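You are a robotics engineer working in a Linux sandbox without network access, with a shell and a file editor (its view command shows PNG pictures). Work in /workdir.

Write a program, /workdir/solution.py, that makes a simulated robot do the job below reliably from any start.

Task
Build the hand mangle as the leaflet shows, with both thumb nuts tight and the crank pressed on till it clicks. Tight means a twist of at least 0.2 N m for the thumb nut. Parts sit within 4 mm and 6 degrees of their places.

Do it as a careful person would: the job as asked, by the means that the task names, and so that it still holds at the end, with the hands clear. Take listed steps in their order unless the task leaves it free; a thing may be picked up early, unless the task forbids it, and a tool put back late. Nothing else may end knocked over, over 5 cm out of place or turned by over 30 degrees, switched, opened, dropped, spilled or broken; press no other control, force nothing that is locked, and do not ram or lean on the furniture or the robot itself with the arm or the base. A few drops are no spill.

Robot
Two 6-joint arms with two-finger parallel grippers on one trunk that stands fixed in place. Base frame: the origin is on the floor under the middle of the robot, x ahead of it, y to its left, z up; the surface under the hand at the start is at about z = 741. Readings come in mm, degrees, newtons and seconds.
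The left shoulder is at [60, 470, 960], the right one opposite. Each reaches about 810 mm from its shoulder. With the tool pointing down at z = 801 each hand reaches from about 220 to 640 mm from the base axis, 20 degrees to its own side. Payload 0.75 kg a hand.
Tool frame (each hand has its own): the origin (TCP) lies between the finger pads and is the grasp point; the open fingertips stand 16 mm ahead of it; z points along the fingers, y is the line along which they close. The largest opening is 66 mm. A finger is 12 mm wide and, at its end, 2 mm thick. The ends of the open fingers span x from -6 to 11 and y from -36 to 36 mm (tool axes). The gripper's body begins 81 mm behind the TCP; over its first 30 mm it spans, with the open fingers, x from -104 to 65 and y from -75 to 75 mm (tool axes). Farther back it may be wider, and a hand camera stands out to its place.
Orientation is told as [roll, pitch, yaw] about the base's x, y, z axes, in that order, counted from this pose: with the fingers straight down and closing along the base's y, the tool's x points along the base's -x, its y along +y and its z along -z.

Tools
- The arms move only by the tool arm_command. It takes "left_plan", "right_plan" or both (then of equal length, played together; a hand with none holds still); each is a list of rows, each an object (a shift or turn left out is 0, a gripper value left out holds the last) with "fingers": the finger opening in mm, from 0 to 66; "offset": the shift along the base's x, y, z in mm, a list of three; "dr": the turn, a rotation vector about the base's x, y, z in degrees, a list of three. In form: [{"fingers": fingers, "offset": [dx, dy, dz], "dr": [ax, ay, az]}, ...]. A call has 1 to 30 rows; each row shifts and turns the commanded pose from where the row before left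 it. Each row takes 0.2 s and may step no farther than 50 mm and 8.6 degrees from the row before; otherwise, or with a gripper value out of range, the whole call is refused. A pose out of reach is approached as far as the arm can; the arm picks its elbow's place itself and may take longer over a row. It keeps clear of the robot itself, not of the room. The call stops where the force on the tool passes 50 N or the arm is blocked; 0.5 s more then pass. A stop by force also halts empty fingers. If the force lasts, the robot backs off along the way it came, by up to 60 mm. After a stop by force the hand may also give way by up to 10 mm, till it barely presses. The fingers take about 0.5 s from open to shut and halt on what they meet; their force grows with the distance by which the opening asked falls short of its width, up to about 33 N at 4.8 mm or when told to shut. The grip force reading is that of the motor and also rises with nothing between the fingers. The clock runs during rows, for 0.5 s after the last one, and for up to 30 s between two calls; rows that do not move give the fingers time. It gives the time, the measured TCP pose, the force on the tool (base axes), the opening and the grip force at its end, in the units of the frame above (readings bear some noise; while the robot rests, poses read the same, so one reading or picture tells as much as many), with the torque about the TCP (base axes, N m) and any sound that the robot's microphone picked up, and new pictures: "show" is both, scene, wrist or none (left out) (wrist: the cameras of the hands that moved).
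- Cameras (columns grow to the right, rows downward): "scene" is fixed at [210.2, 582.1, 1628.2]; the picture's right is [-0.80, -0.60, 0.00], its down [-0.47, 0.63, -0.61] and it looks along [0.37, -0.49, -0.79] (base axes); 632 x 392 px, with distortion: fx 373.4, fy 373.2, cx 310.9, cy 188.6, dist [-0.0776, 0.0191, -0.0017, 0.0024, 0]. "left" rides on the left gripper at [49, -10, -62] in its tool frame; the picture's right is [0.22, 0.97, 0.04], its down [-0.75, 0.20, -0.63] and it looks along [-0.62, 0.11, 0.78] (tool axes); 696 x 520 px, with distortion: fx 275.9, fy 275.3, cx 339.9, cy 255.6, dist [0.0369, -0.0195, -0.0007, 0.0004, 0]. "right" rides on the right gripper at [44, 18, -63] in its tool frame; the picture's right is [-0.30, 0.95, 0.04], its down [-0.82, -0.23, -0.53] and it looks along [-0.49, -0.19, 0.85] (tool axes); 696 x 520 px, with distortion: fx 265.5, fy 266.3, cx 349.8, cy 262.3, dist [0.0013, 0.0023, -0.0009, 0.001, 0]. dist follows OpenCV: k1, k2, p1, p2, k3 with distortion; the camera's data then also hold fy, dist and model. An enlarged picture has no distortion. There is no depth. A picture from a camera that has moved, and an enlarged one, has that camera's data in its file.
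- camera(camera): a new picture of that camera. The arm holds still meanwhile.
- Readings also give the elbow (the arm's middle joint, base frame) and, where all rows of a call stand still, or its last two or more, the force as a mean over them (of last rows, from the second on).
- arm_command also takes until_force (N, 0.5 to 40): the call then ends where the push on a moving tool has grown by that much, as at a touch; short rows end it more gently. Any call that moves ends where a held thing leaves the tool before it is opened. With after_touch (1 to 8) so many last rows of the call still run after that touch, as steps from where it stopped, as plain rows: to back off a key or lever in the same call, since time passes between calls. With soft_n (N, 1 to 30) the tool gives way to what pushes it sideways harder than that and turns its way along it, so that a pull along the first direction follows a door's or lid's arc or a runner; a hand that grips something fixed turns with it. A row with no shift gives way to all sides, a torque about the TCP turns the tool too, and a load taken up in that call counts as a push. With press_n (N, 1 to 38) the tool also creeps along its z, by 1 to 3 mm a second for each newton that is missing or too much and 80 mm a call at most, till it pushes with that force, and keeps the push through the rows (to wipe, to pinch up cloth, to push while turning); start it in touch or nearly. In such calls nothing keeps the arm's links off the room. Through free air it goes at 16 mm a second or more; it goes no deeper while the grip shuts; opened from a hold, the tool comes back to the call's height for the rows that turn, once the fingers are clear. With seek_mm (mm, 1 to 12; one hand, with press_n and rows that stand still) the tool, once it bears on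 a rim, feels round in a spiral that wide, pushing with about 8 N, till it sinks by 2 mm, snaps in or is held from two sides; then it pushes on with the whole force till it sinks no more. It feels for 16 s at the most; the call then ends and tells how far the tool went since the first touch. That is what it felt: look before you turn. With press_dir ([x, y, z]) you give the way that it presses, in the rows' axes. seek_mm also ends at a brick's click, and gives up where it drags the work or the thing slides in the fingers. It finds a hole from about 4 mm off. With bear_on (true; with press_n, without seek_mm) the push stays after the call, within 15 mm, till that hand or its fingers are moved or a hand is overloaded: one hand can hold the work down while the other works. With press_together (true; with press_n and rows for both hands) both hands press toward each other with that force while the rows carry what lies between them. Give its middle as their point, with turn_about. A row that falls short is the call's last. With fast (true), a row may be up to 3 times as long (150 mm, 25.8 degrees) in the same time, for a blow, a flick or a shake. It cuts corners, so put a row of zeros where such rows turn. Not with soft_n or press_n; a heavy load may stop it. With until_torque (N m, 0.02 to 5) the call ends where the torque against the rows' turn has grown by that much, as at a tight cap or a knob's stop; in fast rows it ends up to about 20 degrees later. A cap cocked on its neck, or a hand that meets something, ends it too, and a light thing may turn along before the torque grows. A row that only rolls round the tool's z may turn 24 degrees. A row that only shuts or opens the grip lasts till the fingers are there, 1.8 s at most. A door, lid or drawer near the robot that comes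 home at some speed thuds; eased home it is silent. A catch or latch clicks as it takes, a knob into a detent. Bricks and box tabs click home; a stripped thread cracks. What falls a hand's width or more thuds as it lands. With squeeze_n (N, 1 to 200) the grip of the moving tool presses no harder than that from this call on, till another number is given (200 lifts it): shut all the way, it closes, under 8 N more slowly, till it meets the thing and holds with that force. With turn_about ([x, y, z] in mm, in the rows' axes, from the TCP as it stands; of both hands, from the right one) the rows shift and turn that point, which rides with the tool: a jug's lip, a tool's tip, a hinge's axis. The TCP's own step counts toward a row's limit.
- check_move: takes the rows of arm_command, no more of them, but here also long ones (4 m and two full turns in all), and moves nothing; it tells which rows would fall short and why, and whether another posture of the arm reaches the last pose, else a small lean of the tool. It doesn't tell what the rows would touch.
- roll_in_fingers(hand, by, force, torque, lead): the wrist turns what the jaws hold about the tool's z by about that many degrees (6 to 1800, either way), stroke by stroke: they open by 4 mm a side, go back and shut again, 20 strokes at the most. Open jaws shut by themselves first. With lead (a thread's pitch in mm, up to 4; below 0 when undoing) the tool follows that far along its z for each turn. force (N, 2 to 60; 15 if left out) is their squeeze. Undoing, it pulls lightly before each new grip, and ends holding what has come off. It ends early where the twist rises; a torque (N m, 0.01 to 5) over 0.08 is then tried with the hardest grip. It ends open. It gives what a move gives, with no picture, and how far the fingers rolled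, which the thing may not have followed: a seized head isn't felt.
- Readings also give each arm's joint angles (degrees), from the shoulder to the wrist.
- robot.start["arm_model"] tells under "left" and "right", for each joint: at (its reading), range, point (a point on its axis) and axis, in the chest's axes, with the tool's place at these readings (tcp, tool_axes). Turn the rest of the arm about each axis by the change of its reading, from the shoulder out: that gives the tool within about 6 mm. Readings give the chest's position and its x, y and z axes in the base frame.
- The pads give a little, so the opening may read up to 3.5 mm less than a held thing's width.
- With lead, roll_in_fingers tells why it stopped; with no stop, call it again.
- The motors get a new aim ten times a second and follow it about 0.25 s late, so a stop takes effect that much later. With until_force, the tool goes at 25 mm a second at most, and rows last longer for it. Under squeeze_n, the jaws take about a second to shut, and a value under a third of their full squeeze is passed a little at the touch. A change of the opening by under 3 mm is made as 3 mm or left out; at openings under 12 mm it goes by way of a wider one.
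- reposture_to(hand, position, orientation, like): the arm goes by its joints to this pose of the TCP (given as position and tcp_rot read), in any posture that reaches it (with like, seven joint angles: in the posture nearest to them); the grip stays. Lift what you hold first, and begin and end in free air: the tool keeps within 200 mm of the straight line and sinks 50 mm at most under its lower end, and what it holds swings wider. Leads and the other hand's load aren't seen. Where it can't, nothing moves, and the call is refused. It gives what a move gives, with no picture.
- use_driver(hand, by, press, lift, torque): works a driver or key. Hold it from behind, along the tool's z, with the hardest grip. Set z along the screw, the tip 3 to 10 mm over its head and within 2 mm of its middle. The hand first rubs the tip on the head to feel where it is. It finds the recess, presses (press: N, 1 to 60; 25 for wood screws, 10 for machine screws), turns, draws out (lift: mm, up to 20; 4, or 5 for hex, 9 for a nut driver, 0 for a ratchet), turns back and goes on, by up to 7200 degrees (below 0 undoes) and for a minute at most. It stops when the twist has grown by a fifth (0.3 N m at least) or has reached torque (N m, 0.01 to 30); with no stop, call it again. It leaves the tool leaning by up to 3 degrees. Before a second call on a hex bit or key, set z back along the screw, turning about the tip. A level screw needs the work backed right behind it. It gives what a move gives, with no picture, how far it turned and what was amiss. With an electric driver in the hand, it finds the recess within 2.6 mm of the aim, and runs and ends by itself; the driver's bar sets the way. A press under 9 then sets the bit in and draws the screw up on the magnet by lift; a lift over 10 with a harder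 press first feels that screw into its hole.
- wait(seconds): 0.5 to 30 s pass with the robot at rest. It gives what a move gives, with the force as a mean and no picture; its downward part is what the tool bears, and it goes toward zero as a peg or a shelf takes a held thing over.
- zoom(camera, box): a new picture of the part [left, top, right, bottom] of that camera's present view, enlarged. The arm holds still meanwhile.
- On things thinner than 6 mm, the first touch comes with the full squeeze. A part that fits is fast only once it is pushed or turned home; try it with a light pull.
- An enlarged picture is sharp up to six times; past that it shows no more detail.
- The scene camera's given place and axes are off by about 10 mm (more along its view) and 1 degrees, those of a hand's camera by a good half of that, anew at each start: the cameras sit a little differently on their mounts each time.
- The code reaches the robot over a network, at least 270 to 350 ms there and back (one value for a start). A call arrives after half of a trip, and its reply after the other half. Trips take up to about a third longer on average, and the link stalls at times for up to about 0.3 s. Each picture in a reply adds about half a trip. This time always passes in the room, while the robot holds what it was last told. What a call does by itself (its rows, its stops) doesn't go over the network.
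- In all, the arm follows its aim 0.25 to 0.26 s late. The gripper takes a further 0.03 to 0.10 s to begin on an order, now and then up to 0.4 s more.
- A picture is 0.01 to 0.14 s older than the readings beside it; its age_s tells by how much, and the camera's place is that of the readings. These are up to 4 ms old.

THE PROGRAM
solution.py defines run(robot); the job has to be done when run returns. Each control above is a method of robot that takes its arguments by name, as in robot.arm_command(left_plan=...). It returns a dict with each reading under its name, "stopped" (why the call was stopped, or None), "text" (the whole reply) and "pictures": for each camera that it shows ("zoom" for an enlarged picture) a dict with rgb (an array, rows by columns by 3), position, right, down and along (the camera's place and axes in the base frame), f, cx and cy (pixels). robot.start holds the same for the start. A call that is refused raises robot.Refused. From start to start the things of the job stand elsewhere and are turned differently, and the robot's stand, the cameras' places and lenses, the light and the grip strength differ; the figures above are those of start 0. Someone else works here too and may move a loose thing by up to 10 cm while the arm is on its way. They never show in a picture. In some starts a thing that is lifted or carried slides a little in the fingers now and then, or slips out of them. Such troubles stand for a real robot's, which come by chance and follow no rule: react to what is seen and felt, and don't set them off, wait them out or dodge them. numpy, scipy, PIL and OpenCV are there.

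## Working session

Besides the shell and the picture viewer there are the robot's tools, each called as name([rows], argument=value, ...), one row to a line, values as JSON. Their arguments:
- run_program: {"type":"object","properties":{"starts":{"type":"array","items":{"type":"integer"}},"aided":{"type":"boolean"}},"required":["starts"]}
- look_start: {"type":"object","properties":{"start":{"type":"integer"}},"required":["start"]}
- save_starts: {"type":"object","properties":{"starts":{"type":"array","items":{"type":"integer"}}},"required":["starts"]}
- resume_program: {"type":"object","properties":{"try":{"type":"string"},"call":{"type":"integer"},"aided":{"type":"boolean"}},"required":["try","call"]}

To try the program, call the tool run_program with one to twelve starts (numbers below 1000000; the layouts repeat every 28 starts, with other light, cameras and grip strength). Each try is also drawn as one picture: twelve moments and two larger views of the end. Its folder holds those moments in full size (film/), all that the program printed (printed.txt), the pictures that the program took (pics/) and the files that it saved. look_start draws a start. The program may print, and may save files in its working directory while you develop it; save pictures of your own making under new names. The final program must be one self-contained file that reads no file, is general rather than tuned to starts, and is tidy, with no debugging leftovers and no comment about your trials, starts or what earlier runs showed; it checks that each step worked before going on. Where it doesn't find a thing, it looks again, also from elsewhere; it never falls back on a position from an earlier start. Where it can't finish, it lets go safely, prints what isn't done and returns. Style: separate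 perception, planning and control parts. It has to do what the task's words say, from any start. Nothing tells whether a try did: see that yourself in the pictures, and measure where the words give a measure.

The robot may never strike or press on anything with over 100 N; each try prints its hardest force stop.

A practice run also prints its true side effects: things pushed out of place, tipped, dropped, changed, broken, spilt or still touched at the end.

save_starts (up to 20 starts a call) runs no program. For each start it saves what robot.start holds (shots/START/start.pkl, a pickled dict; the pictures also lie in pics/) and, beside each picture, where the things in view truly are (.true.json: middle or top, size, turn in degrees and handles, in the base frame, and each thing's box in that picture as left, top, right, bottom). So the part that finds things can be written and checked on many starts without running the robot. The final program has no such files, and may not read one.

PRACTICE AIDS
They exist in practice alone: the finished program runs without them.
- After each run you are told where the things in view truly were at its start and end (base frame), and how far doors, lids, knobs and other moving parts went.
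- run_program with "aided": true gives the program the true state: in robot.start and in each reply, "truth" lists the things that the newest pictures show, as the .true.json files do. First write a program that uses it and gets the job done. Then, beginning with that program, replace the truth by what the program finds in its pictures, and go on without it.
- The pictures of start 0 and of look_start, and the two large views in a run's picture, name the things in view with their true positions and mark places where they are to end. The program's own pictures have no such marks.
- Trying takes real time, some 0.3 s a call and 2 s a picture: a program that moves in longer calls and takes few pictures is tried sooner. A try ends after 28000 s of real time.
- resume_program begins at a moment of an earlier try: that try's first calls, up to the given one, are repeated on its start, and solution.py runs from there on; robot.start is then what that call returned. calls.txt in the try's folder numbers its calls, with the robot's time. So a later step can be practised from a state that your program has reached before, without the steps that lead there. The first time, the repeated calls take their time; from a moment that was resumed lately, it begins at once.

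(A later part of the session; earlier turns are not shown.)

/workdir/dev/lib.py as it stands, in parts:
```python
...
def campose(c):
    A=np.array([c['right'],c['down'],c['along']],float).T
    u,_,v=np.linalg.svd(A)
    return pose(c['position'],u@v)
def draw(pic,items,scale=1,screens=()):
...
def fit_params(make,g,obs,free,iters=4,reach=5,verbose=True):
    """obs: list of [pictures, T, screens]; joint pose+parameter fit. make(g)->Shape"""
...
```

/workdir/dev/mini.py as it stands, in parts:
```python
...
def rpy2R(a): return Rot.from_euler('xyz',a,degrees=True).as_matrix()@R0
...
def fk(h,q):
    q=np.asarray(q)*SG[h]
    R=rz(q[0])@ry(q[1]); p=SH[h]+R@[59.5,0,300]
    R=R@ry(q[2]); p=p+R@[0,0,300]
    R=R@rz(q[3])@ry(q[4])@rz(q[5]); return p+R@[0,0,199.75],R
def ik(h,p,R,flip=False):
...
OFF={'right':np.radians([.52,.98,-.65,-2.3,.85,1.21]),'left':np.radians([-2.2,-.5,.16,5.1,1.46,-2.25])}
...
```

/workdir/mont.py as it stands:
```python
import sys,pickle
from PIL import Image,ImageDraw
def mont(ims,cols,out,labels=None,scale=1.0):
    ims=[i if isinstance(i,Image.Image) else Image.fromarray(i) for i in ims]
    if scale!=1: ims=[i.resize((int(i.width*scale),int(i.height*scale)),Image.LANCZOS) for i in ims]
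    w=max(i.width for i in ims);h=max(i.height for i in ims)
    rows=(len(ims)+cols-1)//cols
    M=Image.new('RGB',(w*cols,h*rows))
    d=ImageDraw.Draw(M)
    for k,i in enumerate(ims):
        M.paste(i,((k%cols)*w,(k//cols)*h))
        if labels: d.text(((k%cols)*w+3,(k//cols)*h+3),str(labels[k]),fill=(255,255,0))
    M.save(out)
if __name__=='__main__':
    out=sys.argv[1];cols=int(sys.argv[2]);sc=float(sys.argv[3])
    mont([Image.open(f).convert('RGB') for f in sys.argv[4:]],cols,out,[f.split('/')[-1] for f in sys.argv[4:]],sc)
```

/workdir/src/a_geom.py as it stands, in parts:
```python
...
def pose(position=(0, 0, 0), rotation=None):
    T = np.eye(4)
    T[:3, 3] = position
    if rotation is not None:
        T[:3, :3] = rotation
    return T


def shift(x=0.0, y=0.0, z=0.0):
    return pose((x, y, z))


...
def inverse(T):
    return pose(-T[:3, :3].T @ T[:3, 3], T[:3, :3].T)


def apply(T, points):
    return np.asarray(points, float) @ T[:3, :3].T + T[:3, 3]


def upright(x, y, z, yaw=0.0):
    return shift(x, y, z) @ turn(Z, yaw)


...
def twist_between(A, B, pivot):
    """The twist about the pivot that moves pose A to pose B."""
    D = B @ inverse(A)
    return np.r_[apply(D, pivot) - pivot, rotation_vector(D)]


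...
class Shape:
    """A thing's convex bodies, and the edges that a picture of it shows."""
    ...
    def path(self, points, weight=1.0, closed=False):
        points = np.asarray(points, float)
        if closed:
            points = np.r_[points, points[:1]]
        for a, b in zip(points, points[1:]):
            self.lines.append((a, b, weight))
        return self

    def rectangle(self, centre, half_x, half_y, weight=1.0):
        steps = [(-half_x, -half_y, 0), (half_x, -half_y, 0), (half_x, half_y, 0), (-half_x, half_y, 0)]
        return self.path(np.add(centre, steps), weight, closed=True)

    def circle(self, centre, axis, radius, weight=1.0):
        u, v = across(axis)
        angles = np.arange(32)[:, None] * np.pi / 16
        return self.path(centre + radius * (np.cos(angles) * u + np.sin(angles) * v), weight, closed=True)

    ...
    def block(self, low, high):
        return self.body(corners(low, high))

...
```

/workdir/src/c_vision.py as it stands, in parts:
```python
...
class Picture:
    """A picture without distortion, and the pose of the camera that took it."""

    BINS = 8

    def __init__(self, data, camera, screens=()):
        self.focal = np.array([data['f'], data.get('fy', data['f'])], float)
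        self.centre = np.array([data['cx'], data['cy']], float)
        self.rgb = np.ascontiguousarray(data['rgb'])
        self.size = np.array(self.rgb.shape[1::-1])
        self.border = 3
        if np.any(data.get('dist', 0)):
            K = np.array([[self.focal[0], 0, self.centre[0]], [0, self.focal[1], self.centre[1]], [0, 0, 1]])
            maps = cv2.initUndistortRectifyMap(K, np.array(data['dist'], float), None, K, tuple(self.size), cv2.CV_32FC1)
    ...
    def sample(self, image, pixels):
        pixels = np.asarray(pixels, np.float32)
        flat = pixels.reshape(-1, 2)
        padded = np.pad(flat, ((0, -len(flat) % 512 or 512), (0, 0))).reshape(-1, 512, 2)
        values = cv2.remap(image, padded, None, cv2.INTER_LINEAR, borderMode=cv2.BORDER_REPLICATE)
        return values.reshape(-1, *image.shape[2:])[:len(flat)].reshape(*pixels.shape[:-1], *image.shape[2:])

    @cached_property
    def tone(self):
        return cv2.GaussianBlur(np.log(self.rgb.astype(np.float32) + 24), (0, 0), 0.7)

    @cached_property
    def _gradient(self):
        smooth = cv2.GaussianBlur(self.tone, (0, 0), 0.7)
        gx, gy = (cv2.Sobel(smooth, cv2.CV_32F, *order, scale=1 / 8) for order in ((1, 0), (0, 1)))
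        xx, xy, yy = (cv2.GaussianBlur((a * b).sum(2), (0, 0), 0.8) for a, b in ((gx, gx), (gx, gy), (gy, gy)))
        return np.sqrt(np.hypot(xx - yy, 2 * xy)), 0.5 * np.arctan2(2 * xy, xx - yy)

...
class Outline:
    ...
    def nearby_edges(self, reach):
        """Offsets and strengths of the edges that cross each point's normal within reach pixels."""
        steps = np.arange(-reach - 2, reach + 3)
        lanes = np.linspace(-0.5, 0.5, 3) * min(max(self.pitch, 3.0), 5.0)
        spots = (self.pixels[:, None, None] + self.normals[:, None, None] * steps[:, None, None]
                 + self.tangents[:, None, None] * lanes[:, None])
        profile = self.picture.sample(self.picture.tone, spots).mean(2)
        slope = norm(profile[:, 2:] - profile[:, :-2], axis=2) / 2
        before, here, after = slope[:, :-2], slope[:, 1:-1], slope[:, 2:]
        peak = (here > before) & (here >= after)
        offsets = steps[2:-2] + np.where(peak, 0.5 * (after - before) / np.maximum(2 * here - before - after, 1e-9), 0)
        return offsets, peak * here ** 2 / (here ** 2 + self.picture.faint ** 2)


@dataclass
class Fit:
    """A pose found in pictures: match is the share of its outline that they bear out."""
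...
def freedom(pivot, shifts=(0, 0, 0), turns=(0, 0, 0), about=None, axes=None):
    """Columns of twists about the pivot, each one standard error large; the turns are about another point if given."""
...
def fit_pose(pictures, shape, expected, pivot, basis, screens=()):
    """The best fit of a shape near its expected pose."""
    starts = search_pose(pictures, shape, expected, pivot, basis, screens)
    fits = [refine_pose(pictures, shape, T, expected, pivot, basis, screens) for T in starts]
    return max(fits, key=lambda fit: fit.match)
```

View /workdir/m.png

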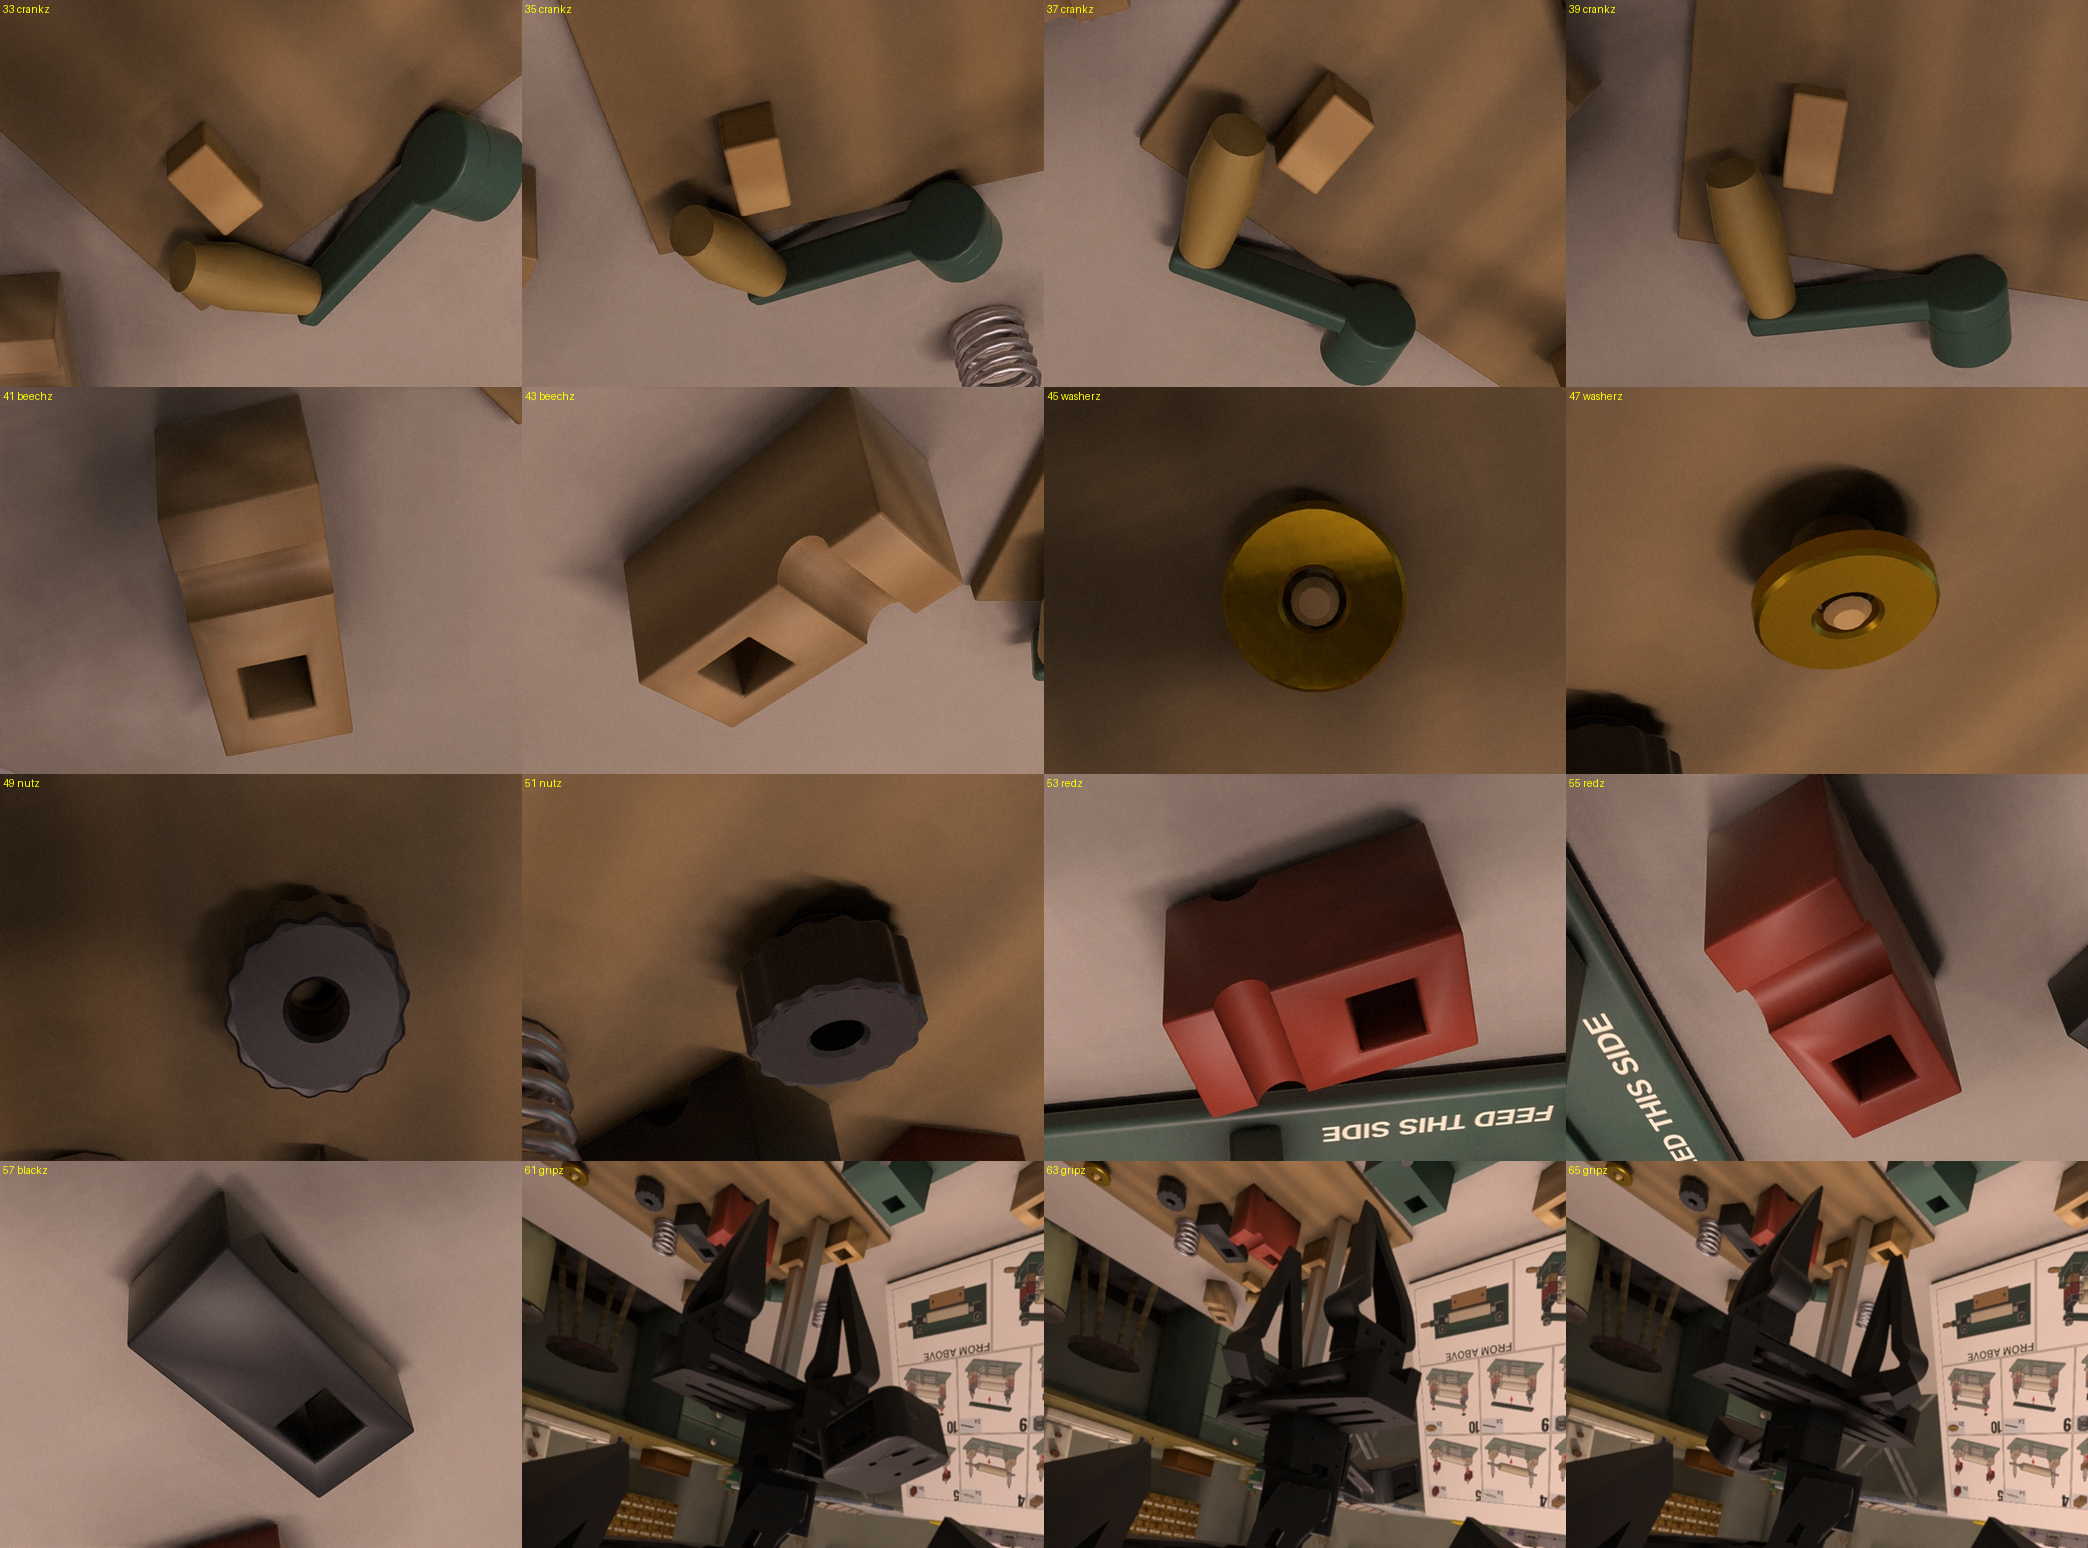

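```bash
cd /workdir; python3 - <<'EOF'
s=open('src/c_vision.py').read()
a=s.index("        profile = self.picture.sample(self.picture.tone, spots).mean(2)")
b=s.index("@dataclass\nclass Fit")
s=s[:a]+'''        profile = self.picture.sample(self.picture.smooth, spots).mean(2)
        change = (profile[:, 2:] - profile[:, :-2]) / 2
        slope = norm(change, axis=2)
        before, here, after = slope[:, :-2], slope[:, 1:-1], slope[:, 2:]
        peak = (here > before) & (here >= after)
        offsets = steps[2:-2] + np.where(peak, 0.5 * (after - before) / np.maximum(2 * here - before - after, 1e-9), 0)
        contrast = norm(change[:, 1:-1] / (profile[:, 2:-2] + self.picture.DARK), axis=2)
        return offsets, peak * contrast ** 2 / (contrast ** 2 + self.picture.faint ** 2)


'''+s[b:]
s=s.replace('''    def tone(self):
        return cv2.GaussianBlur(np.log(self.rgb.astype(np.float32) + 24), (0, 0), 0.7)
''','''    def smooth(self):
        return cv2.GaussianBlur(self.rgb.astype(np.float32), (0, 0), 0.7)
''').replace("smooth = cv2.GaussianBlur(self.tone, (0, 0), 0.7)","smooth = cv2.GaussianBlur(np.log(self.smooth + self.DARK), (0, 0), 0.7)").replace("    BINS = 8\n","    BINS = 8\n    DARK = 24\n")
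open('src/c_vision.py','w').write(s)
EOF
cd dev; cat >> lib.py <<'EOF'
import mini
def FK(h,q): p,R=mini.fk(h,q);return pose(p,R)
_s0=pickle.load(open('/workdir/shots/0/start.pkl','rb'))
M0={h:inverse(pose(_s0[h+'_position'],mini.rpy2R(_s0[h+'_tcp_rot'])))@campose(_s0['pictures'][h]) for h in('left','right')}
def truecam0(h,c):
    T=campose(c)@inverse(M0[h]);q=mini.ik(h,T[:3,3],T[:3,:3])
    return FK(h,q+mini.OFF[h])@M0[h]@shift(-1.3,-2,-3)
EOF
cat > fitparts.py <<'EOF'
from lib import *
D=pickle.load(open('../runs/009_start0/data.pkl','rb'))['pics']
D6=pickle.load(open('../runs/006_start0/data.pkl','rb'))['pics']
D7=pickle.load(open('../runs/007_start0/data.pkl','rb'))['pics']
def P(d): return Picture(d[2],truecam0(d[1],d[2]))
def bearing(h,top,bot):
  def make(g):
    s=Shape();y1=g['y1'];y0=y1-64;gy=g['gy'];r=g['gr'];w=15
    s.block((-w,y0,0),(w,y1,h if not top else h-6))
    for z,on,sg in((h,top,-1),(0,bot,1)):
        c=g['gc']
        if on:
            half=np.sqrt(r*r-c*c);a=np.arcsin(c/r)
            s.rectangle((0,(y0+gy-half)/2,z),w,(gy-half-y0)/2);s.rectangle((0,(y1+gy+half)/2,z),w,(y1-gy-half)/2)
            for x in(-w,w): s.path([(x,gy+r*np.cos(t),z+sg*(r*np.sin(t)-c)) for t in np.linspace(a,np.pi-a,9)])
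            if z: s.block((-w,y0,0),(w,gy-half,h)).block((-w,gy+half,0),(w,y1,h))
        else: s.rectangle((0,y1-32,z),w,32)
    for x in(-w,w):
        for y in(y0,y1): s.path([(x,y,0),(x,y,h)])
    s.rectangle((0,0,h),g['hx'],g['hy'],2)
    return s
  return make
def roller(ext):
  def make(g):
    s=Shape();s.rod((-g['b'],0,0),(g['b'],0,0),22)
    for k,e in((-1,134),(1,ext)):
        s.rod((k*g['b'],0,0),(k*g['c'],0,0),g['cr']);s.rod((k*g['c'],0,0),(k*(e-g['ch']),0,0),g['ar'],ends=(.5,1))
    return s
  return make
def bar(g):
    s=Shape().box((-135,-14,0),(135,14,14))
    for k in(-1,1): s.rectangle((k*g['x'],0,14),g['hx'],g['hy'],2)
    return s
def shelf(g):
    s=Shape().box((-70,-24,0),(70,24,15))
    for k in(-1,1): s.circle(np.array((k*g['x'],g['y'],15)),Z,g['r'],2)
    return s
def washer(g): return Shape().rod((0,0,.6),(0,0,3.4),13).circle(np.array((0,0,4)),Z,g['r']).circle(np.array((0,0,4)),Z,g['ro']).circle(np.array((0,0,3.3)),Z,g['ri'])
def nut(g): return Shape().rod((0,0,g['z0']),(0,0,g['z1']),g['R']).circle(np.array((0,0,g['z1']+.6)),Z,g['r'],2)
def post(g):
    s=Shape().box((-7,-7,1),(7,7,g['z1']));s.rectangle((0,0,g['z2']),g['w'],g['w']);s.rod((0,0,g['z2']),(0,0,195),g['r'],ends=(0,1));return s
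def go(name,make,g,views,T0,free=None,sh=6,rot=2,yaw=2,skip=False):
    obs=[];s=make(g)
    for d,T in zip(views,T0 if isinstance(T0,list) else [T0]*99):
        p=P(d);pv=apply(T,s.middle)
        f=fit_pose([p],s,T,pv,freedom(pv,sh,(rot,rot,yaw)));obs.append([[p],f.pose,[]])
        print(name,round(f.match,2),twist_between(T,f.pose,pv)*[1,1,1,57,57,57])
    if not skip: fit_params(make,g,obs,free or list(g),5,7,False);fit_params(make,g,obs,free or list(g),4,3)
    for o in obs[:2]: ims.append(draw(o[0][0],[(make(g),o[1])]))
    return obs
ims=[]
def bp(x,y,z,yaw): return upright(x,y,z,yaw*DEG)@shift(0,14,0)
if __name__=='__main__':
  gb=dict(y1=18,gy=-28,gr=7,gc=1,hx=7.7,hy=7.7)
  go('beech',bearing(33,1,0),dict(gb),[D[41],D[43]],bp(580,-515,741,-135))
  go('red',bearing(44,1,1),dict(gb),[D[53],D[55],D6[1]],[bp(408,-46,741,11)]*2+[bp(515,-298,747,-92)])
  go('black',bearing(23,0,1),dict(gb),[D[57],D[59],D6[2]],[bp(323,-13,741,-53)]*2+[bp(499,-362,747,-118)])
  gr=dict(b=85,c=100,cr=9,ar=6,ch=1)
  go('short',roller(134),dict(gr),[D[i] for i in(1,3,5,7,9,11,13,15)],upright(521,352,769,171*DEG))
  go('long',roller(162),dict(gr),[D[i] for i in(1,3,5,7,9,11,13,15)],upright(535,425,769,171*DEG)@shift(-14,0,0))
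  go('bar',bar,dict(x=117,hx=8,hy=8),[D[i] for i in(21,23,17,19,1,5)],upright(519,277,747,171*DEG))
  go('shelf',shelf,dict(x=55,y=0,r=4.5),[D[29],D[31]],upright(369,180,746,-90*DEG),rot=4)
  go('washer',washer,dict(r=5,ro=12.4,ri=4.3),[D[45],D[47],D6[4]],upright(379,-339,755,0),rot=.5,yaw=0)
  go('nut',nut,dict(z0=4,z1=17,R=13,r=4.6),[D[49],D[51],D6[8]],upright(432,-367,747,0),rot=.5,yaw=0,sh=(8,8,2),skip=True)
  go('post',post,dict(z1=172,z2=175,w=5,r=4),[D6[6],D6[6]],[upright(570,-244,747,-164*DEG),upright(589,-294,747,2*DEG)],rot=.5,sh=3)
  mont(ims,5,'../m.png',None,.6)
EOF
python3 fitparts.py
```

```text
beech 0.75 [-0.18 -2.33 -4.37  0.33  0.72  0.44]
beech 0.71 [-1.56 -1.46 -4.68 -0.01  0.78  0.47]
{'y1': (17.94, 0.05), 'gy': (-28.12, 0.05), 'gr': (6.31, 0.03), 'gc': (0.01, 0.11), 'hx': (7.64, 0.03), 'hy': (7.74, 0.04)}
red 0.71 [-0.36  1.07 -1.53 -0.23  0.99  0.22]
red 0.78 [-1.5  -0.93 -2.39 -1.28  0.38  0.12]
red 0.76 [-0.4  -0.19 -2.28 -0.25  0.79  0.04]
{'y1': (17.87, 0.05), 'gy': (-28.26, 0.05), 'gr': (6.33, 0.03), 'gc': (0.41, 0.1), 'hx': (7.77, 0.03), 'hy': (7.7, 0.03)}
black 0.78 [-0.84  1.94 -1.24 -0.93  0.72 -0.77]
black 0.81 [-1.9   0.27 -1.9  -0.75  0.21 -0.08]
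black 0.81 [ 0.63 -0.84 -3.06 -0.39  0.86  0.24]
{'y1': (17.78, 0.04), 'gy': (-28.16, 0.12), 'gr': (6.42, 0.17), 'gc': (0.45, 0.25), 'hx': (7.78, 0.03), 'hy': (7.9, 0.03)}
short 0.84 [-4.34  1.61 -0.12 -0.01  0.08  0.02]
short 0.9 [-4.75 -1.12 -1.2  -0.08  0.03  0.28]
short 0.82 [-5.28  1.27  0.42  0.04  0.38  0.09]
short 0.81 [-4.46  2.75  1.99 -0.21 -1.22  1.14]
short 0.77 [-2.41 -0.78  1.27 -0.41 -2.35  0.56]
short 0.79 [-5.12  1.37  3.52 -0.4  -2.17  1.1 ]
short 0.81 [-4.97  1.7   1.89  0.11  0.93 -0.55]
short 0.77 [-4.31 -0.67 -0.12 -0.06 -0.81  0.61]
{'b': (83.99, 0.16), 'c': (99.55, 0.17), 'cr': (9.09, 0.03), 'ar': (6.03, 0.02), 'ch': (2.54, 0.18)}
long 0.78 [-5.2   2.4   0.63  0.06  0.2   0.13]
long 0.78 [-4.86  0.38 -2.82 -0.09 -0.69  0.19]
long 0.84 [-6.4   2.05  1.8   0.09  0.35  0.21]
long 0.76 [-5.16  3.01  3.09 -0.5  -1.95  1.27]
long 0.72 [-1.34  0.08 -1.93 -0.48 -1.56 -0.21]
long 0.79 [-5.59  0.98  3.29 -0.56 -2.38  0.41]
long 0.77 [-6.18  2.22  3.58 -0.08  1.03 -0.06]
long 0.67 [-4.06  1.22 -0.86 -0.16 -0.92  0.1 ]
{'b': (84.39, 0.15), 'c': (99.92, 0.15), 'cr': (9.15, 0.03), 'ar': (6.07, 0.02), 'ch': (1.47, 0.19)}
bar 0.77 [-3.76  2.15  2.76  2.67 -1.81  1.2 ]
bar 0.76 [-2.95 -0.55 -1.49  1.86 -0.56  0.56]
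bar 0.89 [-4.42  0.64 -1.23  0.74 -1.16  0.82]
bar 0.95 [-0.09 -2.05 -7.73 -3.23 -0.58  0.41]
bar 0.91 [-4.17  1.1  -2.33  0.44 -1.31  0.98]
bar 0.92 [-2.55 -2.55 -5.02  0.09 -1.24  1.36]
{'x': (117.11, 0.04), 'hx': (7.99, 0.03), 'hy': (8.14, 0.03)}
shelf 0.86 [-3.4  -1.9  -2.71  4.04 -0.36  0.89]
shelf 0.82 [-2.51 -3.01 -2.3   4.05 -0.01  0.93]
{'x': (55.17, 0.05), 'y': (-0.01, 0.04), 'r': (4.85, 0.03)}
washer 0.71 [-0.72 -0.08 -0.68 -0.03  0.01  0.  ]
washer 0.87 [-1.95 -0.26  0.25  0.08  0.2   0.  ]
washer 0.85 [-1.62 -0.18  0.45  0.01  0.09  0.  ]
{'r': (5.15, 0.04), 'ro': (12.38, 0.03), 'ri': (4.54, 0.04)}
nut 0.56 [0.42 7.33 2.26 0.23 0.12 0.  ]
nut 0.6 [-10.49  -1.5    7.1   -0.04  -0.04   0.  ]
nut 0.54 [-0.95  8.34  2.48 -0.02 -0.09  0.  ]
post 0.75 [ 1.27  0.62 -2.4   0.23  0.    4.27]
post 0.7 [ 0.64 -0.12 -2.51  0.02  0.03  0.4 ]
{'z1': (171.53, 0.1), 'z2': (174.83, 0.11), 'w': (1.93, 0.77), 'r': (3.55, 0.05)}
```

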